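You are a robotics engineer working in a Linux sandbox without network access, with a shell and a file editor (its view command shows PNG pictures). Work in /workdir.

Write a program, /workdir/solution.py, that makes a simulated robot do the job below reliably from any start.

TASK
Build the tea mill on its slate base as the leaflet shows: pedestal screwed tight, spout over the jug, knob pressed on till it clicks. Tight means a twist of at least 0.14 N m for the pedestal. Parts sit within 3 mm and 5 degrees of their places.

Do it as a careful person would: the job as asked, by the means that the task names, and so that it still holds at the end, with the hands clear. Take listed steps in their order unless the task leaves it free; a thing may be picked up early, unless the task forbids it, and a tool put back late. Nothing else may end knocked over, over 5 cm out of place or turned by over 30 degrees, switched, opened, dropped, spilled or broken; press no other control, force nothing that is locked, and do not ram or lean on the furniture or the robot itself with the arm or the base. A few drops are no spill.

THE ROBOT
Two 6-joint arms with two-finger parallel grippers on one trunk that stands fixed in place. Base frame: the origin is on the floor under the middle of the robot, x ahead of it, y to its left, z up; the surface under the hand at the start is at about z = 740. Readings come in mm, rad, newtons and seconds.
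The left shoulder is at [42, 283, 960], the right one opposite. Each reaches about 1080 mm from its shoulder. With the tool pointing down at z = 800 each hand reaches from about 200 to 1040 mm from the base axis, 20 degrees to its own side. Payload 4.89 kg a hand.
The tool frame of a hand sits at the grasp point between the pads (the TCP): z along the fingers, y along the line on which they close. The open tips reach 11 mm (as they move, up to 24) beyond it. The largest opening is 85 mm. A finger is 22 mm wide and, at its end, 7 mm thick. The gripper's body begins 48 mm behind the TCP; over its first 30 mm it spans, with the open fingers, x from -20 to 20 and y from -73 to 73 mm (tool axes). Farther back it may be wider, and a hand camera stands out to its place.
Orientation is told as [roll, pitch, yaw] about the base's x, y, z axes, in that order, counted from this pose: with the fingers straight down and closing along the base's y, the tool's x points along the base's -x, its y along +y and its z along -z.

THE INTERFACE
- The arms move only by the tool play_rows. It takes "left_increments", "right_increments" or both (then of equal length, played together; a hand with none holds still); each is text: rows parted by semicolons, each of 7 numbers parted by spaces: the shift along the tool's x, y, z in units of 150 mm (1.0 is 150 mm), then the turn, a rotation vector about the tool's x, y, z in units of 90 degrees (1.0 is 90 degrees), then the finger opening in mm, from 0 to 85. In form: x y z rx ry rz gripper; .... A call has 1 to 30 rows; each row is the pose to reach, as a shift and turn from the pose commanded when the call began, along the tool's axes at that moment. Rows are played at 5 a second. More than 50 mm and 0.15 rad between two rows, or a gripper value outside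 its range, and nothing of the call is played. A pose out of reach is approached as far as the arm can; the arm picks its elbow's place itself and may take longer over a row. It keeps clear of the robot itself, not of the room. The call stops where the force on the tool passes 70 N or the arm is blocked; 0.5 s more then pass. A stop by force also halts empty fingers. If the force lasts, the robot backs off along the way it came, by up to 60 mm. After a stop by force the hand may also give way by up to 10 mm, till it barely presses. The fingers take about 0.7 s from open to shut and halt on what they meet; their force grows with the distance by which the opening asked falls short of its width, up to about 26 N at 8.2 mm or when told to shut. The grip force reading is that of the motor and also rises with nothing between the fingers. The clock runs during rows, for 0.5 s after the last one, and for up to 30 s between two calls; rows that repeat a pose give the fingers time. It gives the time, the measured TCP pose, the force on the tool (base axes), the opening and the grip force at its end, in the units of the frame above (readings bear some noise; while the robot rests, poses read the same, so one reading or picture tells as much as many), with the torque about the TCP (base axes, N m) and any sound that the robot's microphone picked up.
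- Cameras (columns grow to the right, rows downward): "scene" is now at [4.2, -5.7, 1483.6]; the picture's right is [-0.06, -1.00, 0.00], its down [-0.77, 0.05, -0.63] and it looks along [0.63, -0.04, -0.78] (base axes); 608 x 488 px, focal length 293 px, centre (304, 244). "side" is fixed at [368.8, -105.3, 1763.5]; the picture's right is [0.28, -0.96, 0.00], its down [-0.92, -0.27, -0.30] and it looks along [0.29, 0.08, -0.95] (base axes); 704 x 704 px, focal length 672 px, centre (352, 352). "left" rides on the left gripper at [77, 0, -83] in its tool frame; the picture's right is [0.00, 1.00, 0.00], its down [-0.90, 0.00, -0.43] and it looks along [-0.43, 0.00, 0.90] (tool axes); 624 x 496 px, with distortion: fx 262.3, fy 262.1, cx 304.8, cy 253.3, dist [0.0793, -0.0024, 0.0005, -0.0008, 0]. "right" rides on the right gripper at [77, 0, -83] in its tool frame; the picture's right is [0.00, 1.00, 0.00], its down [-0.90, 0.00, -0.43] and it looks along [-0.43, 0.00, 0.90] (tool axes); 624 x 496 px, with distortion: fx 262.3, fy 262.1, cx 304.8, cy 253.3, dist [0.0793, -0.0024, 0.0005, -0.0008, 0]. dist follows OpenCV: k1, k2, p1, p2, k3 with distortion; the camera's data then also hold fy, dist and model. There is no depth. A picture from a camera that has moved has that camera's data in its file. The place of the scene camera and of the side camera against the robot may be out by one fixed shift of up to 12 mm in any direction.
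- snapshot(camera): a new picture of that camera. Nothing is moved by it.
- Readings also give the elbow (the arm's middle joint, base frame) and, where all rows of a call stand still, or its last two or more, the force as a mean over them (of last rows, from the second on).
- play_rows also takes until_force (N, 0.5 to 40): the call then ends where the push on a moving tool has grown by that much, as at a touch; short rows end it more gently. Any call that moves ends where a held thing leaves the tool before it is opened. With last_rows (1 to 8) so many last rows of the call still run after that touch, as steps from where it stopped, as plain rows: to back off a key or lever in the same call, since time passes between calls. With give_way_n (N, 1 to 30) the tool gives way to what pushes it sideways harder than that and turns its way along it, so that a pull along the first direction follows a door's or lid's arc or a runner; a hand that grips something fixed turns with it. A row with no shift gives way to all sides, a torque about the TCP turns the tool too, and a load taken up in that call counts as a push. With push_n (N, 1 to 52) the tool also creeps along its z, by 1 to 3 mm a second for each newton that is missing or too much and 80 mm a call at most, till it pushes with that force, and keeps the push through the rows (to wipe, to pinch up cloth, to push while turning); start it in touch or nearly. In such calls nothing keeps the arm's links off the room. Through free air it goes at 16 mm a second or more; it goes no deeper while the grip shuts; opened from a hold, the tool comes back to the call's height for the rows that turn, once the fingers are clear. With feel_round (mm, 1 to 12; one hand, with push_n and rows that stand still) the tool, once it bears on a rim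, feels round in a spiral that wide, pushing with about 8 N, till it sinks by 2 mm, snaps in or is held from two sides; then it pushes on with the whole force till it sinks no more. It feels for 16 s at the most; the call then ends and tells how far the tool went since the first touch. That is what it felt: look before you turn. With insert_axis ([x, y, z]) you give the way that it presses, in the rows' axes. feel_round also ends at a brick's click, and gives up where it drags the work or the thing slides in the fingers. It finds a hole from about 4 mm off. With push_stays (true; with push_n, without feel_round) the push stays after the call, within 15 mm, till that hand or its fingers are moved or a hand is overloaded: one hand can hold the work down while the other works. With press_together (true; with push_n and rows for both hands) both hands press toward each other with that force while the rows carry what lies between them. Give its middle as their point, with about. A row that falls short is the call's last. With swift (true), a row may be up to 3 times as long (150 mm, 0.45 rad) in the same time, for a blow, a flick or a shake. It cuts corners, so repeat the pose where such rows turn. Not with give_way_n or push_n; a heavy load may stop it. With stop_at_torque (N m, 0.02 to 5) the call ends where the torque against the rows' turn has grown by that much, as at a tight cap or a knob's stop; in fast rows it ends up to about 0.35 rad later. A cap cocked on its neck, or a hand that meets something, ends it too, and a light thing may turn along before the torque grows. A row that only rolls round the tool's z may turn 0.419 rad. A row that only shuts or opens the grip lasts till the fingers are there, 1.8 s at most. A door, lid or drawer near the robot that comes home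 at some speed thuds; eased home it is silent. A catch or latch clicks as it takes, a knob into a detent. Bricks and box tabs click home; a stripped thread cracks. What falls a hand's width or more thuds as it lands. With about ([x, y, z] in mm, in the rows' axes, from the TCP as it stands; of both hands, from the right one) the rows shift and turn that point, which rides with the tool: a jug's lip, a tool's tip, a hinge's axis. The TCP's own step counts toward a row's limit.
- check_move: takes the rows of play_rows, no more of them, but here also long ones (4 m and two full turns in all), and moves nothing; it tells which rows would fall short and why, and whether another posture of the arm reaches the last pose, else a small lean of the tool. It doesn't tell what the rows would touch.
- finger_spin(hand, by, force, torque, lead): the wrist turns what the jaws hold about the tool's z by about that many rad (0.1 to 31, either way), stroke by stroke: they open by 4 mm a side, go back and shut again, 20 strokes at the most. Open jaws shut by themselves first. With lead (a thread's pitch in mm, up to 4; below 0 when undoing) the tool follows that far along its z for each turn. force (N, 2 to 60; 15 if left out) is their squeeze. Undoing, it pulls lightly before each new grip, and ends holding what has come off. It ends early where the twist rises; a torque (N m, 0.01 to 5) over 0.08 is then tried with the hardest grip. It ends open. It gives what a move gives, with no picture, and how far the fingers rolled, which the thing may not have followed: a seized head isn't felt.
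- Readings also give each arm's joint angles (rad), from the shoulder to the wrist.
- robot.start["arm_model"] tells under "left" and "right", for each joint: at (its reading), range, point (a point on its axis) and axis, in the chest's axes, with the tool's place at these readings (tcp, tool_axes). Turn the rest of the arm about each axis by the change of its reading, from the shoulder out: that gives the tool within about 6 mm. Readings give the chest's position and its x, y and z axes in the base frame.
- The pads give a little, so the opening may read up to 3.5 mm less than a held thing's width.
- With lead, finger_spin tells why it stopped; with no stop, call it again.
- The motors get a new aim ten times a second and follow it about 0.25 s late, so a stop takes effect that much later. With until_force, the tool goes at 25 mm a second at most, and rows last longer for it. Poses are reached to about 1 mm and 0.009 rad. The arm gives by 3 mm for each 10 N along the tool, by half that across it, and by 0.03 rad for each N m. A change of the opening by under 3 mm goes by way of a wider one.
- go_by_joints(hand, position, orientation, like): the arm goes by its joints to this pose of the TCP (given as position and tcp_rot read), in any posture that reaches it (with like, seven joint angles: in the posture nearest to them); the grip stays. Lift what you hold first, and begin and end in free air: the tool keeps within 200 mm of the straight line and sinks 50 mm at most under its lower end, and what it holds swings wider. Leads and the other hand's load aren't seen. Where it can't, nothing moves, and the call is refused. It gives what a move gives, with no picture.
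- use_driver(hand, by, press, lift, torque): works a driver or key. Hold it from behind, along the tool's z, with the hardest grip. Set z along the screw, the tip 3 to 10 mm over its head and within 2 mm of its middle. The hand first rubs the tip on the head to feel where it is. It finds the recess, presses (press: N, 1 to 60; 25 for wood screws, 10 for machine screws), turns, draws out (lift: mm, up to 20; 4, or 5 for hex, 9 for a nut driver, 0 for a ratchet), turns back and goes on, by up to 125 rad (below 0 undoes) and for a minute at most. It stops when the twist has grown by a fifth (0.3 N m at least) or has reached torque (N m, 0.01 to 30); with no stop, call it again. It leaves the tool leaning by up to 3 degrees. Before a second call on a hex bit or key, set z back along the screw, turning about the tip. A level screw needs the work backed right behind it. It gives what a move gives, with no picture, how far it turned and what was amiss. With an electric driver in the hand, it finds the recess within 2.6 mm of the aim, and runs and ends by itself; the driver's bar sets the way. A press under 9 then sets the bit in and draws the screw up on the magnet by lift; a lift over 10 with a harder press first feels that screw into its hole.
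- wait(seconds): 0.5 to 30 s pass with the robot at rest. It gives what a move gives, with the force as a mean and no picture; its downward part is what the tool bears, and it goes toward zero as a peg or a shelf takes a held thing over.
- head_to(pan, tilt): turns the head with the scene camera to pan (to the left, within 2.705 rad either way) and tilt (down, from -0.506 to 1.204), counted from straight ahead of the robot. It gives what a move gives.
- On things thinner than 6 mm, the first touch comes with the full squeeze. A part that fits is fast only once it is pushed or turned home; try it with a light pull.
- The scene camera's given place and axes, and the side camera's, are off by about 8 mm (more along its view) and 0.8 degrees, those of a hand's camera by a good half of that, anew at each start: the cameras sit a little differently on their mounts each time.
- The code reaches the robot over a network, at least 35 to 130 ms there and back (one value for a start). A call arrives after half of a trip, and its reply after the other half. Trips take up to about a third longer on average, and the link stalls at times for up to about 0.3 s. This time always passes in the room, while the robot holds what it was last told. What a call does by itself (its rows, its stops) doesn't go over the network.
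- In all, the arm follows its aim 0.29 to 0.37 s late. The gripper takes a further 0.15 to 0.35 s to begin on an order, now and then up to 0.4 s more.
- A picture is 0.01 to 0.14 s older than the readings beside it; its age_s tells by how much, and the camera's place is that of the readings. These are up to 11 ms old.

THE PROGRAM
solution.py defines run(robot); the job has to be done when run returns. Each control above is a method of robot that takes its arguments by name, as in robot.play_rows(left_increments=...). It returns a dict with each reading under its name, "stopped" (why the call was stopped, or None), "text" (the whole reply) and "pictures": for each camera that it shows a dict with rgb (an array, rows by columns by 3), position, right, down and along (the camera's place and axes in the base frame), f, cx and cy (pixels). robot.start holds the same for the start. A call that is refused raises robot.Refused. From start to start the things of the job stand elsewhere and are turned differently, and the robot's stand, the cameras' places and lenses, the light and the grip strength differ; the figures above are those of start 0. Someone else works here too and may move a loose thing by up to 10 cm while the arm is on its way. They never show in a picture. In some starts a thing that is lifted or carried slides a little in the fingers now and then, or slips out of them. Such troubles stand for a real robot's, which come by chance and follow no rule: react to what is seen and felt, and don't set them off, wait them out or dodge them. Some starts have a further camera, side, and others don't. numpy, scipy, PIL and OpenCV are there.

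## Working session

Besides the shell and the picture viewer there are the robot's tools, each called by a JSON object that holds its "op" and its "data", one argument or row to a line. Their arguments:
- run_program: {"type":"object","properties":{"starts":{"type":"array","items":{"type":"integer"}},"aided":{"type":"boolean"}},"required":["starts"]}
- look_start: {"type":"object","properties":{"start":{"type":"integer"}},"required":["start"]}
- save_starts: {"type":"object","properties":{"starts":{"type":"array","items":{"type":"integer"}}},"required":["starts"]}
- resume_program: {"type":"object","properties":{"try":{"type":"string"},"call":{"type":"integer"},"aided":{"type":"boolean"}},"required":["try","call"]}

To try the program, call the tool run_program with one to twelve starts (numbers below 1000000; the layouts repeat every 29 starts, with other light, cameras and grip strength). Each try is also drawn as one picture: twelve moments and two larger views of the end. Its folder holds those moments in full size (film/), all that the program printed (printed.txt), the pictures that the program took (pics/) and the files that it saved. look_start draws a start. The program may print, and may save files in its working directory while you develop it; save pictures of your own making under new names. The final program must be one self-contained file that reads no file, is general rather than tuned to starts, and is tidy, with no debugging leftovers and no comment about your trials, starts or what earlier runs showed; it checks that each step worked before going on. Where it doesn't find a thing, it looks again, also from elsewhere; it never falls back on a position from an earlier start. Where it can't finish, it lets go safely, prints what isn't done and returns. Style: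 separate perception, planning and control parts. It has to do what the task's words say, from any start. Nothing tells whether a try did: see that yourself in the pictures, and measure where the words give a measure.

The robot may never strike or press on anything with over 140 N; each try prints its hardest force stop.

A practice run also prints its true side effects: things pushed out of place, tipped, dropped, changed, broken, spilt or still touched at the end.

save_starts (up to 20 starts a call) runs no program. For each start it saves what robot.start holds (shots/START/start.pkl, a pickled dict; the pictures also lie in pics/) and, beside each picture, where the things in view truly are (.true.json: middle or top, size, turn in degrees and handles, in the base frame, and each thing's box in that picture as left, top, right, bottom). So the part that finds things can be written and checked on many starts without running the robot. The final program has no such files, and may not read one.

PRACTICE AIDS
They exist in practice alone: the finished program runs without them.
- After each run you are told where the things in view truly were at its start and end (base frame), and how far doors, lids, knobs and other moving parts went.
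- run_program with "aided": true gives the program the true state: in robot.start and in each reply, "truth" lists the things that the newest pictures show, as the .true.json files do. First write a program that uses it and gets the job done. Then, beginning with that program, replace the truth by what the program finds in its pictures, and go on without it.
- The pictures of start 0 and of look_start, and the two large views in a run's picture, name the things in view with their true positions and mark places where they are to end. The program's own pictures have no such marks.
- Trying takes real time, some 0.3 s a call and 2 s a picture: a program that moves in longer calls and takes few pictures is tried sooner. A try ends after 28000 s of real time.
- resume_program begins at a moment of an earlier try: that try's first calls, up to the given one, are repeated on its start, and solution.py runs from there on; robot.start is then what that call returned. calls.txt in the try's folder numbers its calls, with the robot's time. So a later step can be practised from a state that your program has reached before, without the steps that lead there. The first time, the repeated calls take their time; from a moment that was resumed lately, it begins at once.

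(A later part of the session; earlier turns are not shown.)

```bash
cd /workdir && cat src/a_*.py src/b_*.py
```

```text
"""Build the tea mill on its slate base, as its leaflet shows.

Order of the leaflet: pedestal (screwed on the stud), jug and cups, spout dish,
seal ring and valve core, pot, strainer, lid, knob (pressed on).

The file has these parts, each using only the ones before it:
geometry, catalogue of shapes, perception, planning, control, and the job.
Lengths are in mm, angles in rad, forces in N.
"""
from collections import Counter
from dataclasses import dataclass, field, replace
from functools import cached_property, lru_cache
from itertools import cycle

import cv2
import numpy as np
from scipy import ndimage
from scipy.spatial import cKDTree
from scipy.spatial.transform import Rotation


# =============================================================================
# Geometry
# =============================================================================

UP = np.array([0.0, 0.0, 1.0])
TOOL_DOWN = np.diag([-1.0, 1.0, -1.0])


def norm(vectors):
    return np.linalg.norm(vectors, axis=-1)


def unit(vectors):
    vectors = np.asarray(vectors, float)
    return vectors / np.maximum(norm(vectors), 1e-9)[..., None]


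def wrap(angle):
    return (angle + np.pi) % (2 * np.pi) - np.pi


def heading(angle):
    """Level unit vector(s) at the given angle(s) from the x axis."""
    return np.stack([np.cos(angle), np.sin(angle), np.zeros_like(angle, float)], -1)


def turn(vector):
    """Rotation matrix of a rotation vector."""
    return cv2.Rodrigues(np.asarray(vector, float))[0]


def turn_vector(matrix):
    return Rotation.from_matrix(matrix).as_rotvec()


def swing(source, target):
    """The shortest rotation that takes one unit vector to another."""
    axis = np.cross(source, target)
    angle = np.arctan2(norm(axis), np.dot(source, target))
    if norm(axis) < 1e-9:
        axis = np.cross(source, [0.6, 0.8, 0.0])
    return turn(unit(axis) * angle)


def tool_axes(yaw, pitch=0.0, roll=0.0):
    """Axes of a tool whose orientation is told as the robot tells it."""
    return Rotation.from_euler("xyz", [roll, pitch, yaw]).as_matrix() @ TOOL_DOWN


@dataclass(frozen=True, eq=False)
class Pose:
    """A frame: its origin and its axes (columns) in the frame that holds it."""
    origin: np.ndarray = field(default_factory=lambda: np.zeros(3))
    axes: np.ndarray = field(default_factory=lambda: np.eye(3))

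    def __matmul__(self, inner):
        return Pose(self.outward(inner.origin), self.axes @ inner.axes)

    def inverse(self):
        return Pose(-self.origin @ self.axes, self.axes.T)

    def outward(self, points):
        return np.asarray(points, float) @ self.axes.T + self.origin

    def inward(self, points):
        return (np.asarray(points, float) - self.origin) @ self.axes

    def shifted(self, shift):
        return Pose(self.origin + shift, self.axes)

    def twisted(self, twist):
        """Moved by a shift and a rotation vector, both in its own axes."""
        return self @ Pose(np.asarray(twist[:3], float), turn(twist[3:]))

    def twist_to(self, other):
        step = self.inverse() @ other
        return np.r_[step.origin, turn_vector(step.axes)]

    @property
    def axis(self):
        return self.axes[:, 2]

    @property
    def tilt(self):
        return float(np.arccos(np.clip(self.axes[2, 2], -1, 1)))

    @property
    def yaw(self):
        return float(np.arctan2(self.axes[1, 0], self.axes[0, 0]))


def level_pose(x=0.0, y=0.0, z=0.0, yaw=0.0):
    return Pose(np.array([x, y, z], float), turn(UP * yaw))


def circle(count):
    """So many angles, evenly spread over a full turn."""
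    return wrap(np.arange(count) * 2 * np.pi / count)


def crosses_boxes(points, eye, boxes):
    """Which lines from the points to the eye pass through one of the (low, high) boxes."""
    start = points[..., None, :]
    sight = eye - start + 1e-9
    low, high = (boxes[:, 0] - start) / sight, (boxes[:, 1] - start) / sight
    enter, leave = np.minimum(low, high).max(-1), np.maximum(low, high).min(-1)
    return ((leave > enter) & (leave > 0) & (enter < 1)).any(-1)


# =============================================================================
# Catalogue: the shapes of the things, each in its own frame (z up, foot at 0)
# =============================================================================

COLOURS = ("table", "slate", "wood", "cork", "blue", "clay", "brown", "glaze", "grey")


class Lathe:
    """A body of revolution.

    The profile is a list of (radius, height) that runs outward along the
    underside, up the outside and back inward over the top. `lining` names the
    faces of another colour. Its outward corners show as edges, and so do the
    inward ones named in `creases`; or, if given, only those named in `drawn`.
    """
    CELL = 0.25
    MARGIN = 2.0

    def __init__(self, colour, profile, lining=None, creases=(), drawn=None):
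        self.profile = np.array(profile, float)
        self.radius, self.height = self.profile.max(0)
        self._colours = [(lining or {}).get(face, colour) for face in range(len(profile))]
        self._steps = np.roll(self.profile, -1, 0) - self.profile
        self._normals = unit(self._steps[:, ::-1] * [1, -1])
        slant = np.arctan2(self._steps[:, 1], self._steps[:, 0])
        bend = wrap(slant - np.roll(slant, 1))
        corners = drawn or (*np.flatnonzero((self.profile[:, 0] > 0) & (bend > 0)), *creases)
        counts = [int(np.clip(2.0 * self.profile[corner, 0], 16, 56)) for corner in corners]
        self._corner = np.repeat(corners, counts)
        self._ray = heading(np.concatenate([circle(count) for count in counts]))
        self._sharp, self._outward = np.abs(bend[self._corner]) > 0.7, bend[self._corner] > 0
        face, along = self._stations(3.0)
        outer = (self._normals[face, 0] > 0.1) & (self._steps[face, 1] > 2.5) & (drawn is None)
        self._side, self._side_at = face[outer], along[outer]
        self._solid = self._section()

    def _stations(self, spacing):
        """Points spread along the profile, and the faces that they lie on."""
        counts = np.ceil(norm(self._steps) / spacing).astype(int)
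        face = np.repeat(np.arange(len(counts)), counts)
        share = np.concatenate([(np.arange(count) + 0.5) / count for count in counts])
        return face, self.profile[face] + share[:, None] * self._steps[face]

    def _section(self):
        """Bitmap of the half section, slightly thinned so that rays may graze it."""
        size = ((self.profile.max(0) + 2 * self.MARGIN) / self.CELL).astype(int)
        outline = np.where(self.profile[:, :1] > 0, self.profile, self.profile - [self.MARGIN, 0])
        section = np.zeros(size[::-1], np.uint8)
        cv2.fillPoly(section, [np.round((outline + self.MARGIN) / self.CELL).astype(np.int32)], 1)
        return cv2.erode(section, np.ones((4, 4), np.uint8), anchor=(2, 2)) > 0

    def _look_up(self, section, points):
        rows, columns = section.shape
        column = ((np.hypot(points[..., 0], points[..., 1]) + self.MARGIN) / self.CELL).astype(int)
        row = ((points[..., 2] + self.MARGIN) / self.CELL).astype(int)
        return section[row.clip(0, rows - 1), column.clip(0, columns - 1)]

    def encloses(self, points):
        """Which points lie in the body or in its hollow."""
        return self._look_up(np.maximum.accumulate(self._solid[:, ::-1], 1)[:, ::-1], points)

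    def hides(self, points, eye):
        """Which points the body hides from the eye."""
        middle = UP * self.height / 2
        reach = np.hypot(self.radius, self.height / 2)
        sight = unit(eye - points)
        along = ((middle - points) * sight).sum(1)
        half = np.sqrt(np.maximum(reach ** 2 - norm(middle - points) ** 2 + along ** 2, 0))
        near, far = np.maximum(along - half, 0.8), along + half
        crossing = np.flatnonzero(far > near)
        hidden = np.zeros(len(points), bool)
        if len(crossing):
            depth = np.linspace(near[crossing], far[crossing], int(reach) + 8, axis=1)
            path = points[crossing, None] + sight[crossing, None] * depth[..., None]
            hidden[crossing] = self._look_up(self._solid, path).any(1)
        return hidden

    def edges(self, eye):
        """Points and directions of the outlines and creases that face the eye."""
        radius, height = self.profile[self._corner].T
        outward, upward = self._ray @ eye - radius, eye[2] - height
        facing = [self._normals[face, 0] * outward + self._normals[face, 1] * upward > 0
                  for face in (self._corner - 1, self._corner)]
        shown = np.where(facing[0] == facing[1], facing[0] & self._sharp, self._outward)
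        points = [(self._ray * radius[:, None] + UP * height[:, None])[shown]]
        tangents = [(self._ray[:, [1, 0, 2]] * [-1, 1, 0])[shown]]
        (radius, height), (normal_r, normal_z) = self._side_at.T, self._normals[self._side].T
        cosine = ((normal_r * radius - normal_z * (eye[2] - height))
                  / (normal_r * (np.hypot(eye[0], eye[1]) + 1e-6)))
        grazed = np.abs(cosine) < 1
        for sign in (1, -1):
            ray = heading(np.arctan2(eye[1], eye[0]) + sign * np.arccos(cosine.clip(-1, 1)))
            points.append((ray * radius[:, None] + UP * height[:, None])[grazed])
            tangents.append((UP * normal_r[:, None] - ray * normal_z[:, None])[grazed])
        return np.concatenate(points), np.concatenate(tangents)

    @cached_property
    def surface(self):
        """Points all over the body, with their normals and colours."""
        spacing = np.clip(self.radius / 6, 2.0, 4.0)
        face, along = self._stations(spacing)
        counts = np.ceil(2 * np.pi * along[:, 0] / spacing).astype(int)
        ray = heading(np.concatenate([circle(count) for count in counts if count]))
        face, along = np.repeat(face, counts), np.repeat(along, counts, 0)
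        return (ray * along[:, :1] + UP * along[:, 1:],
                ray * self._normals[face, :1] + UP * self._normals[face, 1:],
                np.array([COLOURS.index(colour) for colour in self._colours])[face])


class Block:
    """A box between two corners. One that is not `opaque` has seats sunk into it."""

    def __init__(self, colour, low, high, spacing, opaque=True):
        self.low, self.high = np.array(low, float), np.array(high, float)
        self.opaque = opaque
        ticks = [np.linspace(a, b, 2 * int(np.ceil((b - a) / spacing)) + 1)[1::2] for a, b in zip(low, high)]
        ends = [((a, -1), (b, 1)) for a, b in zip(low, high)]
        eye, edges, faces = np.eye(3), [], []
        for i, j, k in ((0, 1, 2), (1, 2, 0), (2, 0, 1)):
            for level, sign in ends[j]:
                edges += [(eye[i] * tick + eye[j] * level + eye[k] * other, eye[i], eye[j] * sign, eye[k] * way)
                          for tick in ticks[i] for other, way in ends[k]]
                faces += [(eye[i] * tick + eye[j] * level + eye[k] * other, eye[j] * sign)
                          for tick in ticks[i] for other in ticks[k]]
        self._points, self._tangents, *self._sides = np.array(edges).transpose(1, 0, 2)
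        self.surface = (*np.array(faces).transpose(1, 0, 2), np.full(len(faces), COLOURS.index(colour)))

    def hides(self, points, eye):
        if not self.opaque:
            return np.zeros(len(points), bool)
        return crosses_boxes(points, eye, np.array([[self.low + 0.4, self.high - 0.4]]))

    def edges(self, eye):
        sight = unit(eye - self._points)
        shown = np.maximum(*((sight * side).sum(1) for side in self._sides)) > 0.05
        return self._points[shown], self._tangents[shown]


@dataclass(frozen=True, eq=False)
class Shape:
    """How a thing looks: its pieces, each with its pose; the first is its body."""
    name: str
    pieces: tuple

    @property
    def body(self):
        return self.pieces[0][0]

    @property
    def round(self):
        return len(self.pieces) == 1 and isinstance(self.body, Lathe)

    @cached_property
    def surface(self):
        parts = [(pose.outward(piece.surface[0]), piece.surface[1] @ pose.axes.T, piece.surface[2])
                 for piece, pose in self.pieces]
        return tuple(map(np.concatenate, zip(*parts)))

    def hides(self, points, eye):
        return np.any([piece.hides(pose.inward(points), pose.inward(eye)) for piece, pose in self.pieces], 0)

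    def edges(self, eye):
        """Points and directions of the edges that an eye at this place sees."""
        found = [(piece.edges(pose.inward(eye)), pose) for piece, pose in self.pieces]
        points = np.concatenate([pose.outward(edges[0]) for edges, pose in found])
        tangents = np.concatenate([edges[1] @ pose.axes.T for edges, pose in found])
        seen = ~self.hides(points, eye)
        return points[seen], tangents[seen]


def shape_of(name, *pieces):
    return Shape(name, tuple(piece if isinstance(piece, tuple) else (piece, Pose()) for piece in pieces))


def recess(centre, radius):
    """A cork-floored seat sunk into the slate."""
    profile = [(0, SEAT_FLOOR - 2), (radius + 6, SEAT_FLOOR - 2), (radius + 6, SLATE_TOP), (radius, SLATE_TOP),
               (radius - 1.4, SEAT_FLOOR), (0, SEAT_FLOOR)]
    return Lathe("slate", profile, lining={4: "cork"}, drawn=(3, 4)), level_pose(*centre)


SLATE_TOP, SEAT_FLOOR, BOARD_TOP = 20.0, 16.0, 8.0
STUD_AT, JUG_AT, CUPS_AT = (-75.0, 12.0), (3.0, 12.0), ((88.0, 37.0), (88.0, -37.0))
BOSS_OFFSET = 50.0

SLATE = shape_of(
    "slate base", Block("slate", (-130, -75, 0), (130, 75, SLATE_TOP), 6, opaque=False),
    (Lathe("grey", [(0, 18), (4, 18), (4, 30.5), (3, 32), (0, 32)]), level_pose(*STUD_AT)),
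    recess(JUG_AT, 22.3), *(recess(centre, 15.6) for centre in CUPS_AT))
BOARD = shape_of("board", Block("wood", (-95, -120, 0), (95, 120, BOARD_TOP), 6, opaque=False))
BOSS = shape_of("boss", Lathe("wood", [(5.5, 0), (11, 0), (11, 13), (5.5, 13)]))
LEAFLET = shape_of(
    "leaflet", (Block("grey", (0, -210, 0), (1.5, 210, 297), 12), Pose(axes=turn([0, 0.47, 0]))),
    Block("grey", (10, -205, 0), (193, 205, 1), 60))

PEDESTAL = shape_of("pedestal", Lathe("clay", [
    (0, 12), (4.2, 12), (4.2, 0), (23.8, 0), (24, 5), (17.7, 10), (17.6, 46), (21.7, 53), (21.9, 55.8),
    (7.7, 56), (7.8, 62.5), (0, 64)]))
JUG = shape_of("jug", Lathe("glaze", [
    (0, 0), (20, 0), (20, 5), (26.4, 11.7), (28, 55.9), (24.8, 55.9), (24, 13), (14, 7), (0, 7)]))
CUP = shape_of("cup", Lathe("glaze", [
    (0, 0), (13.2, 0), (13.2, 5), (20.3, 11), (23.8, 21.8), (25, 35.9), (21.9, 35.9), (21, 22), (17, 12),
    (10, 8), (0, 8)]))
DISH = shape_of("spout dish", Lathe("clay", [
    (0, 0), (24, 0), (40.9, 9.2), (41.8, 22.2), (38.5, 22.2), (38, 13), (9.8, 13), (8.7, 30.9), (5.1, 30.9),
    (5, 18), (0, 18)], creases=(5, 6)),
    Block("clay", (42, 4.4, 10), (64, 7, 22), 2), Block("clay", (42, -7, 10), (64, -4.4, 22), 2))
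RING = shape_of("seal ring", Lathe("blue", [(10.8, 0.2), (19.4, 0.3), (19.9, 8), (10.5, 8)]))
CORE = shape_of("valve core", Lathe("grey", [(0, 0), (3.2, 0), (3.5, 11), (7.6, 11), (7.8, 24.7), (0, 26)]))
POT = shape_of("pot", Lathe("clay", [
    (11.5, 0), (27, 0), (28.5, 3.8), (28.9, 57.6), (25.3, 57.6), (24.5, 8), (10.8, 6)],
    lining={4: "glaze", 5: "glaze"}))
STRAINER = shape_of("strainer", Lathe("grey", [
    (0, 0), (23.5, 0), (24, 22), (28.5, 21.8), (28.7, 30.8), (22.5, 30.8), (22, 2), (0, 2)]))
LID = shape_of("lid", Lathe("clay", [
    (0, 0), (20.8, 0), (21, 6), (28.5, 6), (28.8, 13.8), (4, 14), (3.8, 21.7), (0, 22)]))
KNOB = shape_of("knob", Lathe("brown", [
    (0, 9), (4.2, 9), (4.2, 0), (9.0, 0), (10.35, 14.5), (7.25, 20), (0, 20)]))


@dataclass(frozen=True, eq=False)
class Thing:
    """A shape at a pose, and how the pictures bore that out.

    Of its `edges` (points in view) the share `support` was seen, and of its
    surface the share `likeness` had the right colour.
    """
    shape: Shape
    pose: Pose
    edges: int = 0
    support: float = 0.0
    likeness: float = 0.0

    def at(self, pose):
        return replace(self, pose=pose)

    @property
    def quality(self):
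        return self.support * self.likeness

    @property
    def evident(self):
        """Whether a thing that was expected here shows; glare may have spoilt some of its colour."""
        return self.support * np.sqrt(self.likeness) > 0.42

    @cached_property
    def points(self):
        return self.pose.outward(self.shape.surface[0])

    @cached_property
    def middle(self):
        if isinstance(self.shape.body, Lathe):
            return self.pose.outward(UP * self.shape.body.height / 2)
        return self.points.mean(0)

    @cached_property
    def top(self):
        return float(self.points[:, 2].max())

    @cached_property
    def reach(self):
        return float(norm(self.points - self.middle).max())

    def hides(self, points, eye):
        return self.shape.hides(self.pose.inward(points), self.pose.inward(eye))


def joined(first, others):
    """One thing made of several, in the frame of the first."""
    pieces = [(piece, first.pose.inverse() @ thing.pose @ pose)
              for thing in (first, *others) for piece, pose in thing.shape.pieces]
    return Thing(Shape(first.shape.name, tuple(pieces)), first.pose)


@dataclass(frozen=True, eq=False)
class Part:
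    """A part of the mill: where it goes and how it is taken."""
    name: str
    shape: Shape
    base: object        # the part that it goes on; None for the slate
    seat: tuple         # the place of its foot in the frame of that base
    entry: float        # how far above its seat it begins to mate
    width: float        # where the fingers take it when it stands,
    tips: float         # with their tips this far above its foot
    waist: tuple        # height and width at which they take it when it lies
    fastening: str = ""


def leaflet_steps():
    """The parts in the order in which the leaflet fits them."""
    pedestal = Part("pedestal", PEDESTAL, None, (*STUD_AT, SLATE_TOP), 12, 44, 42, (28, 35), "screw")
    jug = Part("jug", JUG, None, (*JUG_AT, SEAT_FLOOR), 4, 56, 36, (32, 55))
    cups = [Part(f"cup {number}", CUP, None, (*centre, SEAT_FLOOR), 4, 50, 21, (25, 49))
            for number, centre in enumerate(CUPS_AT, 1)]
    dish = Part("spout dish", DISH, pedestal, (0, 0, 56), 8, 19, 14.5, (15, 84))
    ring = Part("seal ring", RING, dish, (0, 0, 13), 18, 40, 1.5, (4, 40))
    core = Part("valve core", CORE, dish, (0, 0, 20), 11, 16, 13.5, (18, 16))
    pot = Part("pot", POT, dish, (0, 0, 21), 25, 58, 35, (32, 58))
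    strainer = Part("strainer", STRAINER, pot, (0, 0, 36), 22, 58, 23, (24, 58))
    lid = Part("lid", LID, strainer, (0, 0, 25), 6, 58, 7, (10, 58))
    knob = Part("knob", KNOB, lid, (0, 0, 14), 8, 20, 4, (12, 20), "snap")
    return (pedestal, jug, *cups, dish, ring, core, pot, strainer, lid, knob)


PARTS = leaflet_steps()
SPOUT_DISH = next(part for part in PARTS if part.shape is DISH)
```

```bash
cd /workdir && cat src/c_*.py src/d_*.py
```

```text
# =============================================================================
# Perception: pictures, and fitting shapes to their edges
# =============================================================================

CAMERA_IN_TOOL = np.array([76.8, 0.0, -83.4])

# Colours as log(red / green), log(blue / green) and log brightness, each less
# that of the table top: (colour, weight, middle, spread).
TINTS = (
    ("table", 1.0, (0.00, 0.00, -0.10), (0.022, 0.020, 0.35)),
    ("slate", 1.0, (0.10, 0.10, -0.25), (0.020, 0.020, 0.30)),
    ("wood", 1.0, (0.34, -0.26, 0.22), (0.026, 0.032, 0.28)),
    ("cork", 0.5, (0.38, -0.34, 0.22), (0.020, 0.020, 0.25)),
    ("blue", 1.0, (-0.33, 0.51, 0.00), (0.130, 0.090, 0.45)),
    ("clay", 0.2, (0.53, -0.06, 0.14), (0.055, 0.035, 0.25)),
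    ("clay", 0.5, (0.65, -0.22, -0.46), (0.085, 0.070, 0.30)),
    ("clay", 0.3, (0.62, -0.11, 0.05), (0.040, 0.035, 0.25)),
    ("brown", 0.2, (0.53, -0.30, -0.93), (0.045, 0.075, 0.33)),
    ("brown", 0.6, (0.43, -0.14, -0.64), (0.065, 0.050, 0.47)),
    ("glaze", 0.2, (0.29, -0.12, -0.10), (0.070, 0.040, 0.30)),
    ("glaze", 0.8, (0.21, -0.08, 0.10), (0.038, 0.030, 0.32)),
    ("grey", 0.5, (0.13, 0.05, -0.19), (0.028, 0.032, 0.45)),
    ("grey", 0.5, (0.16, 0.02, 0.54), (0.032, 0.032, 0.35)),
)
MISTAKEN_FOR = {"clay": ("brown",), "brown": ("clay",), "glaze": ("grey",), "grey": ("glaze", "slate"),
                "wood": ("cork",), "cork": ("wood",), "slate": ("grey",)}
KINSHIP = np.array([[1.0 if seen == colour else 0.4 * (seen in MISTAKEN_FOR.get(colour, ()))
                     for seen in COLOURS] for colour in COLOURS], np.float32)


def fingertip(gap):
    """How far the fingertips reach beyond the TCP at this opening."""
    return float(np.interp(gap, [0, 20, 40, 58, 70, 85], [24.0, 23.9, 22.4, 19.4, 16.2, 10.8]))


def gripper_boxes(gap):
    """The gripper as boxes (low corner, high corner) in the tool frame."""
    tip, inner = fingertip(gap), gap / 2
    finger = np.array([[(-11, inner, tip - 38), (11, inner + 7.5, tip)],
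                       [(-9, inner, tip - 40), (9, inner + 14, tip - 8)],
                       [(-19, inner + 2, tip - 58), (19, inner + 26, tip - 36)],
                       [(-20, min(inner, 14), -80), (20, 52 + gap / 4, tip - 54)]])
    mirrored = finger * [1, -1, 1]
    palm = [[(-34, -38, -142), (34, 38, -50)]]
    return np.concatenate([finger, np.sort(mirrored, 1), palm])


def sample(image, pixels):
    """Image values at pixel places of the form (rows, columns, 2)."""
    pixels = pixels.astype(np.float32)
    return cv2.remap(image, pixels[..., 0], pixels[..., 1], cv2.INTER_LINEAR, borderMode=cv2.BORDER_REPLICATE)


def tints_of(rgb):
    red, green, blue = np.log(cv2.GaussianBlur(rgb.astype(np.float32), (0, 0), 0.8) + 8).transpose(2, 0, 1)
    return np.stack([red - green, blue - green, (red + green + blue) / 3], -1)


class Camera:
    """What is learnt about a hand camera: the error of its mount, and how it renders the table."""

    def __init__(self):
        self.error = np.zeros(6)
        self.table_tint = np.zeros(3, np.float32)

    def balance(self, pictures):
        """Take the commonest tint of views over the whole table as the table's."""
        tints = np.concatenate([tints_of(picture.rgb)[:picture.size[1] // 2:3, ::3].reshape(-1, 3)
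                                for picture in pictures])
        counts, reds, blues = np.histogram2d(*tints[:, :2].T, 100, [(-0.5, 0.0), (-0.25, 0.25)])
        red, blue = np.unravel_index(ndimage.gaussian_filter(counts, 2).argmax(), counts.shape)
        table = tints[norm(tints[:, :2] - [reds[red], blues[blue]]) < 0.03]
        self.table_tint = np.median(table, 0)


class Picture:
    """One picture of a hand camera, with the tool's pose and what it held."""

    def __init__(self, shot, camera, tool, gap, held=None):
        self.rgb = np.asarray(shot["rgb"])
        self.camera, self.tool, self.held = camera, tool, held
        self.focal = np.array([shot["f"], shot.get("fy", shot["f"])], float)
        self.centre = np.array([shot["cx"], shot["cy"]], float)
        self.distortion = np.array(shot.get("dist", np.zeros(5)), float)
        self.size = np.array(self.rgb.shape[1::-1])
        told = np.stack([shot["right"], shot["down"], shot["along"]], 1)
        self.nominal = Pose(tool.outward(CAMERA_IN_TOOL), Rotation.from_matrix(told).as_matrix())
        self.boxes = gripper_boxes(gap)

    @property
    def pose(self):
        return self.nominal.twisted(self.camera.error)

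    @cached_property
    def tone(self):
        return cv2.GaussianBlur(np.log(self.rgb.astype(np.float32) + 30), (0, 0), 0.6)

    @cached_property
    def colours(self):
        """For each pixel, how likely each of COLOURS is."""
        tints = tints_of(self.rgb) - self.camera.table_tint
        odds = np.zeros((*tints.shape[:2], len(COLOURS)), np.float32)
        for colour, weight, middle, spread in TINTS:
            distance = np.square((tints - np.float32(middle)) / np.float32(spread)) @ np.ones(3, np.float32)
            odds[..., COLOURS.index(colour)] += weight / np.prod(spread) * (1 + distance / 8) ** -5.5
        return (odds / odds.sum(-1, keepdims=True)).astype(np.float16)

    def project(self, points):
        """Pixel places of points; those behind or far beside the view land outside."""
        local = self.pose.inward(points).astype(points.dtype)
        depth = np.maximum(local[..., 2], 1e-3)
        x, y = (local[..., 0] / depth).clip(-2.5, 2.5), (local[..., 1] / depth).clip(-2.5, 2.5)
        k1, k2, p1, p2, k3 = self.distortion.tolist()
        r2 = x * x + y * y
        radial = 1 + r2 * (k1 + r2 * (k2 + r2 * k3))
        bent = np.stack([x * radial + 2 * p1 * x * y + p2 * (r2 + 2 * x * x),
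                         y * radial + p1 * (r2 + 2 * y * y) + 2 * p2 * x * y], -1)
        return bent * self.focal + self.centre

    def frames(self, pixels, margin=4):
        return ((pixels > margin) & (pixels < self.size - 1 - margin)).all(-1)

    def shows(self, points, obstacles=()):
        """Which points are in the picture and hidden neither by the hand nor by an obstacle."""
        eye = self.pose.origin
        shown = self.frames(self.project(points))
        shown[shown] = ~crosses_boxes(self.tool.inward(points[shown]), self.tool.inward(eye), self.boxes)
        for thing in (*obstacles, *([self.held] if self.held else [])):
            shown[shown] = ~thing.hides(points[shown], eye)
        return shown

    def free_pixels(self, obstacles):
        """Mask of the pixels that show neither the hand nor one of the obstacles."""
        mask = np.ones(self.rgb.shape[:2], np.float32)
        corners = np.array(np.meshgrid(*[np.linspace(0, 1, 4)] * 3)).reshape(3, -1).T
        clouds = [self.tool.outward(low + corners * (high - low)) for low, high in self.boxes]
        clouds += [thing.points for thing in (*obstacles, *([self.held] if self.held else []))]
        for cloud in clouds:
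            cloud = cloud[self.pose.inward(cloud)[:, 2] > 5]
            if len(cloud):
                cv2.fillConvexPoly(mask, cv2.convexHull(self.project(cloud).astype(np.int32)), 0)
        return cv2.erode(mask, np.ones((5, 5), np.uint8), borderType=cv2.BORDER_CONSTANT, borderValue=0)


def visible_edges(thing, picture, obstacles=()):
    """A thing's edge points in view: places, pixels, pixel normals, pixels per mm of shift."""
    points, tangents = thing.shape.edges(thing.pose.inward(picture.pose.origin))
    points, tangents = thing.pose.outward(points), tangents @ thing.pose.axes.T
    shown = picture.shows(points, obstacles)
    points, tangents = points[shown], tangents[shown]
    nudged = picture.project(points[:, None] + np.r_[np.zeros((1, 3)), 0.1 * np.eye(3)])
    pixels, slopes = nudged[:, 0], (nudged[:, 1:] - nudged[:, :1]) / 0.1
    normals = unit(np.einsum("ni,nij->nj", tangents, slopes))[:, ::-1] * [1, -1]
    return points, pixels, normals, np.einsum("nij,nj->ni", slopes, normals)


def find_edges(picture, pixels, normals, blur):
    """Offset along each normal of the likeliest edge within about `blur` pixels, and its clarity."""
    step = 0.5
    reach = np.ceil((2.2 * blur + 1) / step)
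    offsets = np.arange(-reach - 1, reach + 2) * step
    beside = normals[:, ::-1] * [1, -1]
    line = pixels[:, None] + normals[:, None] * offsets[:, None]
    tones = sum(sample(picture.tone, line + shift * beside[:, None]) for shift in (-1, 0, 1)) / 3
    change = (tones[:, 2:] - tones[:, :-2]) / (2 * step)
    grey = change.mean(-1, keepdims=True)
    strength = np.sqrt(grey[..., 0] ** 2 + 2.0 * ((change - grey) ** 2).sum(-1))
    left, middle, right = strength[:, :-2], strength[:, 1:-1], strength[:, 2:]
    peak = (middle > left) & (middle >= right)
    place = offsets[2:-2] + 0.5 * step * (left - right) / np.where(peak, left - 2 * middle + right, -1)
    clarity = np.where(peak, middle ** 2 / (middle ** 2 + 0.04 ** 2), 0)
    best = (clarity * np.exp(-0.5 * (place / blur) ** 2)).argmax(1)
    rows = np.arange(len(pixels))
    return place[rows, best], clarity[rows, best]


@dataclass
class EdgeMatches:
    """Edge points of a model against the edges found near them in one picture."""
    points: np.ndarray
    slopes: np.ndarray
    offsets: np.ndarray
    clarity: np.ndarray

    def weights(self, blur):
        return self.clarity / (1 + (self.offsets / (0.7 * blur)) ** 2) / EDGE_NOISE ** 2

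    def rates(self, frame):
        """Change of the points' pixel offsets for a twist of this frame that carries them."""
        return np.c_[self.slopes @ frame.axes, np.cross(self.points - frame.origin, self.slopes) @ frame.axes]

    @property
    def hits(self):
        return np.minimum(2 * self.clarity, 1) * np.exp(-0.5 * (self.offsets / 0.8) ** 2)


def match_edges(thing, picture, blur, obstacles=()):
    """Match a thing's edges; at close range in coarser units than pixels, as no shape is that exact."""
    points, pixels, normals, slopes = visible_edges(thing, picture, obstacles)
    if not len(points):
        return EdgeMatches(points, slopes, np.zeros(0), np.zeros(0))
    scale = max(1.0, 0.6 * np.median(norm(slopes)))
    offsets, clarity = find_edges(picture, pixels, normals, blur * scale)
    return EdgeMatches(points, slopes / scale, offsets / scale, clarity)


def colour_likeness(thing, pictures, obstacles=()):
    """The share of a thing's visible surface that has its colours in the pictures."""
    _, normals, colours = thing.shape.surface
    pick = slice(None, None, 1 + len(colours) // 700)
    points, normals, colours = thing.points[pick], normals[pick] @ thing.pose.axes.T, colours[pick]
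    agreed, total = 0.0, 1.0
    for picture in pictures:
        area = (unit(picture.pose.origin - points) * normals).sum(1)
        seen = area > 0.15
        seen[seen] = picture.shows(points[seen], (thing, *obstacles))
        column, row = np.round(picture.project(points[seen])).astype(int).T
        agreed += area[seen] @ (picture.colours[row, column] * KINSHIP[colours[seen]]).sum(1)
        total += area[seen].sum()
    return float(agreed / total)


def judged(thing, pictures, obstacles=()):
    """The thing with its support and likeness in these pictures."""
    hits = np.concatenate([match_edges(thing, picture, 1, obstacles).hits for picture in pictures])
    return replace(thing, edges=len(hits), support=float(hits.sum() / (len(hits) + 5)),
                   likeness=colour_likeness(thing, pictures, obstacles))


EDGE_NOISE = 1.5
FREE = (20, 20, 20, 0.5, 0.5, 0.5)
LEVEL = (20, 20, 20, 1e-4, 1e-4, 0.5)
SLIDING = (20, 20, 1e-2, 1e-4, 1e-4, 0.5)
SEATED = (2, 2, 1e-2, 1e-4, 1e-4, 0.2)
ROUGH, WIDE, NARROW = (8, 8, 6, 4, 4, 3, 2, 2, 1.4, 1, 1), (4, 4, 3, 3, 2, 2, 1.4, 1, 1), (2, 2, 1.4, 1, 1)


def fit(thing, pictures, spread=FREE, blurs=WIDE, obstacles=()):
    """Move a thing till its edges lie on the pictures' edges.

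    `spread` tells how far it may stray from its given pose, along and about
    its own axes; `blurs` how far off the edges are sought, round by round.
    """
    prior = thing.pose
    stiffness = np.diag(1 / np.array(spread, float) ** 2)
    if thing.shape.round:
        stiffness[5, 5] = 1e8
    for blur in blurs:
        normal, pull = stiffness.copy(), stiffness @ thing.pose.twist_to(prior)
        for picture in pictures:
            match = match_edges(thing, picture, blur, obstacles)
            rates = match.rates(thing.pose)
            weighted = rates.T * match.weights(blur)
            normal += weighted @ rates
            pull += weighted @ match.offsets
        thing = thing.at(thing.pose.twisted(np.linalg.solve(normal, pull)))
    return judged(thing, pictures, obstacles)


def calibrate(cameras, sightings, table):
    """Fit the cameras' mounts, the table's height and things that lie flat on it, all together.

    Each sighting is a thing and the pictures that show it. Gives the height and the things.
    """
    things, start = [thing for thing, _ in sightings], table
    first_camera = 1 + 3 * len(things)
    spread = np.r_[3, np.tile((30, 30, 0.5), len(things)), np.tile((5, 5, 10, 0.012, 0.012, 0.012), len(cameras))]
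    stiffness = np.diag(1 / spread ** 2)
    for blur in ROUGH + (1,):
        normal = stiffness.copy()
        pull = -stiffness @ np.concatenate([[table - start], np.zeros(3 * len(things)), *(c.error for c in cameras)])
        for index, (thing, (_, pictures)) in enumerate(zip(things, sightings)):
            for picture in pictures:
                match = match_edges(thing, picture, blur)
                rates = np.c_[match.rates(thing.pose)[:, [2, 0, 1, 5]], -match.rates(picture.pose)]
                columns = np.r_[0, 1 + 3 * index + np.arange(3),
                                first_camera + 6 * cameras.index(picture.camera) + np.arange(6)]
                weighted = rates.T * match.weights(blur)
                normal[np.ix_(columns, columns)] += weighted @ rates
                pull[columns] += weighted @ match.offsets
        steps = np.linalg.solve(normal, pull)
        table += steps[0]
        things = [thing.at(thing.pose @ level_pose(x, y, steps[0], yaw))
                  for thing, (x, y, yaw) in zip(things, steps[1:first_camera].reshape(-1, 3))]
        for camera, step in zip(cameras, steps[first_camera:].reshape(-1, 6)):
            camera.error = camera.error + step
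    return table, things


# =============================================================================
# Perception: searching the table for things
# =============================================================================

CELL = 4.0
LEVELS = np.arange(3.0, 62.0, 6.0)
TABLE_MARGIN = 24.0
LIKELY, SURE = 0.45, 0.62          # qualities at which a part counts as found, and as found beyond doubt

# A part may stand, lean on a board's edge, lie or be upside down:
# (tilt, directions searched, directions fitted).
RESTS = ((0.0, 1, 1), (0.28, 8, 8), (1.5, 16, 4), (2.88, 6, 2), (np.pi, 1, 1))


def square(centre, reach):
    """The area within this reach of a point."""
    return centre[:2] - reach, centre[:2] + reach


class ColourMap:
    """The colours that the pictures show, on average, at the cells of a grid over the table.

    `area` is (low corner, high corner); `floor` gives the height at points (x, y),
    and the grid has a layer at each of `levels` above it.
    """

    def __init__(self, pictures, area, floor, levels=(0.0,), obstacles=()):
        ticks = [np.arange(low, high, CELL) for low, high in zip(*area)]
        self.cells = np.stack(np.meshgrid(*ticks, indexing="ij"), -1)
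        self.floor = ndimage.uniform_filter(floor(self.cells) + np.zeros(self.cells.shape[:2]), 5)
        self._shares = np.zeros((len(levels), *self.floor.shape, len(COLOURS)), np.float32)
        for picture in pictures:
            colours = picture.colours * picture.free_pixels(obstacles)[..., None]
            for layer, level in zip(self._shares, levels):
                pixels = picture.project(np.dstack([self.cells, self.floor + level]).astype(np.float32))
                inside = picture.frames(pixels, 1)
                column, row = np.round(pixels[inside]).astype(int).T
                layer[inside] += colours[row, column]
        self._shares /= np.maximum(self._shares.sum(-1, keepdims=True), 1)

    def share(self, *colours):
        """How much of these colours, or of those taken for them, each cell shows."""
        return self._shares @ KINSHIP[[COLOURS.index(colour) for colour in colours]].max(0)


def stencil_grid(reach):
    ticks = np.arange(-np.ceil(reach / CELL) - 3, np.ceil(reach / CELL) + 4) * CELL
    return np.stack(np.meshgrid(ticks, ticks, [0.0], indexing="ij"), -1)[:, :, 0]


def stencil(inside):
    """Weights that reward a colour within a body (layers of cells) and punish it round about."""
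    footprint = inside.any(0)
    around = ndimage.binary_dilation(footprint, iterations=3) & ~ndimage.binary_dilation(footprint)
    around = around & inside.any((1, 2))[:, None, None]
    return (inside / inside.sum() - around / around.sum()).astype(np.float32)


def correlate(share, weights):
    return sum(cv2.filter2D(layer, -1, kernel, borderType=cv2.BORDER_CONSTANT)
               for layer, kernel in zip(share, weights) if kernel.any())


def peaks(scores, count, apart, allowed=True):
    """The best places in a stack of score maps; for each, (map, row, column) from the best map down."""
    scores = np.array(scores) * allowed
    best, reach = scores.max(0), int(apart / CELL)
    for _ in range(count):
        row, column = np.unravel_index(best.argmax(), best.shape)
        if best[row, column] < 0.1:
            return
        low = max(row - reach, 0), max(column - reach, 0)
        window = np.s_[low[0]:row + reach + 1, low[1]:column + reach + 1]
        near = scores[(..., *window)]
        yield [(index, *np.add(low, np.unravel_index(near[index].argmax(), near[index].shape)))
               for index in np.argsort(-near.max((1, 2)))]
        best[window] = 0


def find_rectangles(seen, colour, size, count, allowed=True):
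    """Poses of the likeliest rectangles of this colour in a flat colour map, best first."""
    grid, yaws = stencil_grid(norm(size) / 2), np.linspace(-np.pi / 2, np.pi / 2, 60, endpoint=False)
    share = seen.share(colour)
    scores = [correlate(share, stencil((np.abs(grid @ turn(UP * yaw))[None, ..., :2] < np.divide(size, 2)).all(-1)))
              for yaw in yaws]
    return [level_pose(*seen.cells[row, column], seen.floor[row, column], yaws[index])
            for (index, row, column), *_ in peaks(scores, count, 80, allowed)]


def best_of(things):
    return max(things, key=lambda thing: thing.quality, default=None)


def showing(thing, pictures, count=4):
    """The nearest of the pictures that have a thing's middle in view."""
    pictures = [picture for picture in pictures if picture.shows(thing.middle[None])[0]]
    return sorted(pictures, key=lambda picture: norm(picture.pose.origin - thing.middle))[:count]


def find_slate(shape, pictures, area, table):
    """The slate (whose shape may take in what stands on it), or None."""
    seen = ColourMap(pictures, area, lambda cells: table + SLATE_TOP)
    slate = best_of(fit(Thing(shape, top @ level_pose(z=-SLATE_TOP, yaw=yaw)), pictures, SLIDING, ROUGH)
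                    for top in find_rectangles(seen, "slate", 2 * SLATE.body.high[:2], 2) for yaw in (0, np.pi))
    return slate if slate and slate.likeness > 0.5 else None


def find_boards(pictures, area, table):
    """The boards that parts lie on."""
    seen = ColourMap(pictures, area, lambda cells: table + BOARD_TOP)
    boards = [fit(Thing(BOARD, top @ level_pose(z=-BOARD_TOP)), pictures, SLIDING)
              for top in find_rectangles(seen, "wood", 2 * BOARD.body.high[:2], 2)]
    return [board for board in boards if board.likeness > 0.45]


def find_boss(boards, pictures, obstacles):
    """The wooden boss that stands on one of the boards, or None."""
    return best_of(fit(Thing(BOSS, board.pose @ level_pose(offset, 0, BOARD_TOP)), pictures,
                       (1, 1, 1e-2, 1e-4, 1e-4, 1), NARROW, obstacles)
                   for board in boards for offset in (BOSS_OFFSET, -BOSS_OFFSET))


def table_cells(seen):
    """The cells of a flat colour map that lie well within the table's outline."""
    bare = ndimage.binary_opening(seen.share("table")[0] > 0.7, iterations=4)
    cells = np.zeros(bare.shape, np.uint8)
    if bare.any():
        cv2.fillConvexPoly(cells, cv2.convexHull(np.argwhere(bare)[:, ::-1].astype(np.int32)), 1)
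    return ndimage.binary_erosion(cells, iterations=int(TABLE_MARGIN / CELL))


def find_leaflet(pictures, area, table):
    """The leaflet, by the white hem on which it stands, or None."""
    seen = ColourMap(pictures, area, lambda cells: table)
    leaflet = best_of(fit(Thing(LEAFLET, hem @ level_pose(x=-12)), pictures, SLIDING, ROUGH)
                      for hem in find_rectangles(seen, "grey", (24, 420), 3, table_cells(seen)))
    return leaflet if leaflet and leaflet.quality > 0.3 else None


@lru_cache(maxsize=None)
def attitudes(shape):
    """The ways in which a part may rest: (tilt, pose over a spot on the floor, stencil)."""
    body = shape.body
    grid = stencil_grid(np.hypot(body.radius, body.height / 2)) + UP * LEVELS[:, None, None, None]
    rests = []
    for tilt, count, _ in RESTS:
        for way in circle(count):
            axes = turn(heading(way) * tilt)
            lowest = (body.surface[0] @ axes[2]).min() + (BOARD_TOP / 2 if 0 < tilt < 1 else 0)
            pose = Pose(-axes[:, 2] * [1, 1, 0] * body.height / 2 - UP * lowest, axes)
            rests.append((tilt, pose, stencil(body.encloses(pose.inward(grid)))))
    return rests


def overlap(thing, other):
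    """Whether two parts would be inside each other."""
    return isinstance(other.shape.body, Lathe) and any(
        outer.shape.body.encloses(outer.pose.inward(inner.points)).mean() > 0.12
        for inner, outer in ((thing, other), (other, thing)))


def shaken(thing, pictures, obstacles=()):
    """A fitted part, fitted again from poses round about for as long as that fits better."""
    height = UP * thing.shape.body.height / 2
    nudges = [Pose(shift * 2.5) for shift in (*heading(circle(4)), UP, -UP)]
    nudges += [Pose(height, turn(axis * 0.18)) @ Pose(-height) for axis in heading(circle(4))]
    while thing.support < 0.75:
        better = best_of(fit(thing.at(thing.pose @ nudge), pictures, FREE, (3,) + NARROW, obstacles)
                         for nudge in nudges)
        if better.quality < thing.quality + 0.02:
            break
        thing = better
    return thing


def with_spout(dish, pictures, obstacles=()):
    """The dish, turned about its axis to where the pictures show its spout."""
    spout, bowl = Shape("spout", DISH.pieces[1:]), Thing(shape_of("bowl", DISH.body), dish.pose)
    poses = [dish.pose @ level_pose(yaw=yaw) for yaw in circle(60)]
    likeness = [colour_likeness(Thing(spout, pose), pictures, (bowl, *obstacles)) for pose in poses]
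    best = ndimage.uniform_filter1d(likeness, 3, mode="wrap").argmax()
    return fit(Thing(DISH, poses[best]), pictures, FREE, (3,) + NARROW, obstacles)


def fit_at_peak(shape, place, seen, pictures, obstacles):
    """The best fit of a part at one place of a colour map, over the ways it may rest; or None."""
    body, rests = Shape(shape.name, shape.pieces[:1]), attitudes(shape)
    fits = []
    for tilt, _, tries in RESTS:
        for index, row, column in [rest for rest in place if rests[rest[0]][0] == tilt][:tries]:
            spot = np.r_[seen.cells[row, column], seen.floor[row, column]]
            guess = Thing(body, rests[index][1].shifted(spot))
            views = showing(guess, pictures)
            if len(views) > 1:
                thing = fit(guess, views, (10, 10, 10, 0.3, 0.3, 0.3), (6,) + WIDE, obstacles)
                if abs(thing.points[:, 2].min() - spot[2]) < BOARD_TOP + 2:
                    fits.append(thing)
        if fits and best_of(fits).quality > SURE + 0.1:
            break
    thing = max(fits, key=lambda thing: thing.quality * thing.edges ** 0.2, default=None)
    views = showing(thing, pictures) if thing else []
    if not views or thing.quality < 0.3:
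        return None
    thing = shaken(thing, views, obstacles)
    return with_spout(thing, views, obstacles) if shape is DISH else replace(thing, shape=shape)


def find_part(shape, seen, allowed, pictures, obstacles, rivals=(), places=6):
    """A part of this shape at the allowed cells of a colour map that is none of the rivals; or None."""
    share = seen.share(*{COLOURS[index] for index in shape.surface[2]})
    for rival in rivals:
        if isinstance(rival.shape.body, Lathe) and rival.shape is not BOSS:
            allowed = allowed & (norm(seen.cells - rival.middle[:2]) > rival.shape.body.radius + CELL)
    scores = [correlate(share, weights) for _, _, weights in attitudes(shape)]
    found = []
    for place in peaks(scores, places, shape.body.radius, allowed):
        thing = fit_at_peak(shape, place, seen, pictures, obstacles)
        if thing and thing.quality > LIKELY and not any(overlap(thing, rival) for rival in rivals):
            found.append(thing)
            if thing.quality > SURE:
                break
    return best_of(found)


def find_on_top(shape, support, pictures, obstacles):
    """A part that rests on another one, or None."""
    reach = support.shape.body.radius + CELL
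    seen = ColourMap(pictures, square(support.middle, reach + 60), lambda cells: support.top - 4, LEVELS)
    return find_part(shape, seen, norm(seen.cells - support.middle[:2]) < reach, pictures, obstacles, places=2)


def find_at_seat(part, seat, pictures, obstacles):
    """A part that has fallen onto its own seat, squarely or askew; or None."""
    shifts = [0 * UP, *(UP * part.entry * share + way * 7 for share in (0.5, 1) for way in heading(circle(6)))]
    thing = best_of(fit(Thing(part.shape, seat.shifted(shift)), pictures, FREE, (6,) + WIDE, obstacles)
                    for shift in shifts)
    thing = shaken(thing, pictures, obstacles)
    thing = with_spout(thing, pictures, obstacles) if part.shape is DISH else thing
    return thing if thing.quality > LIKELY else None
```

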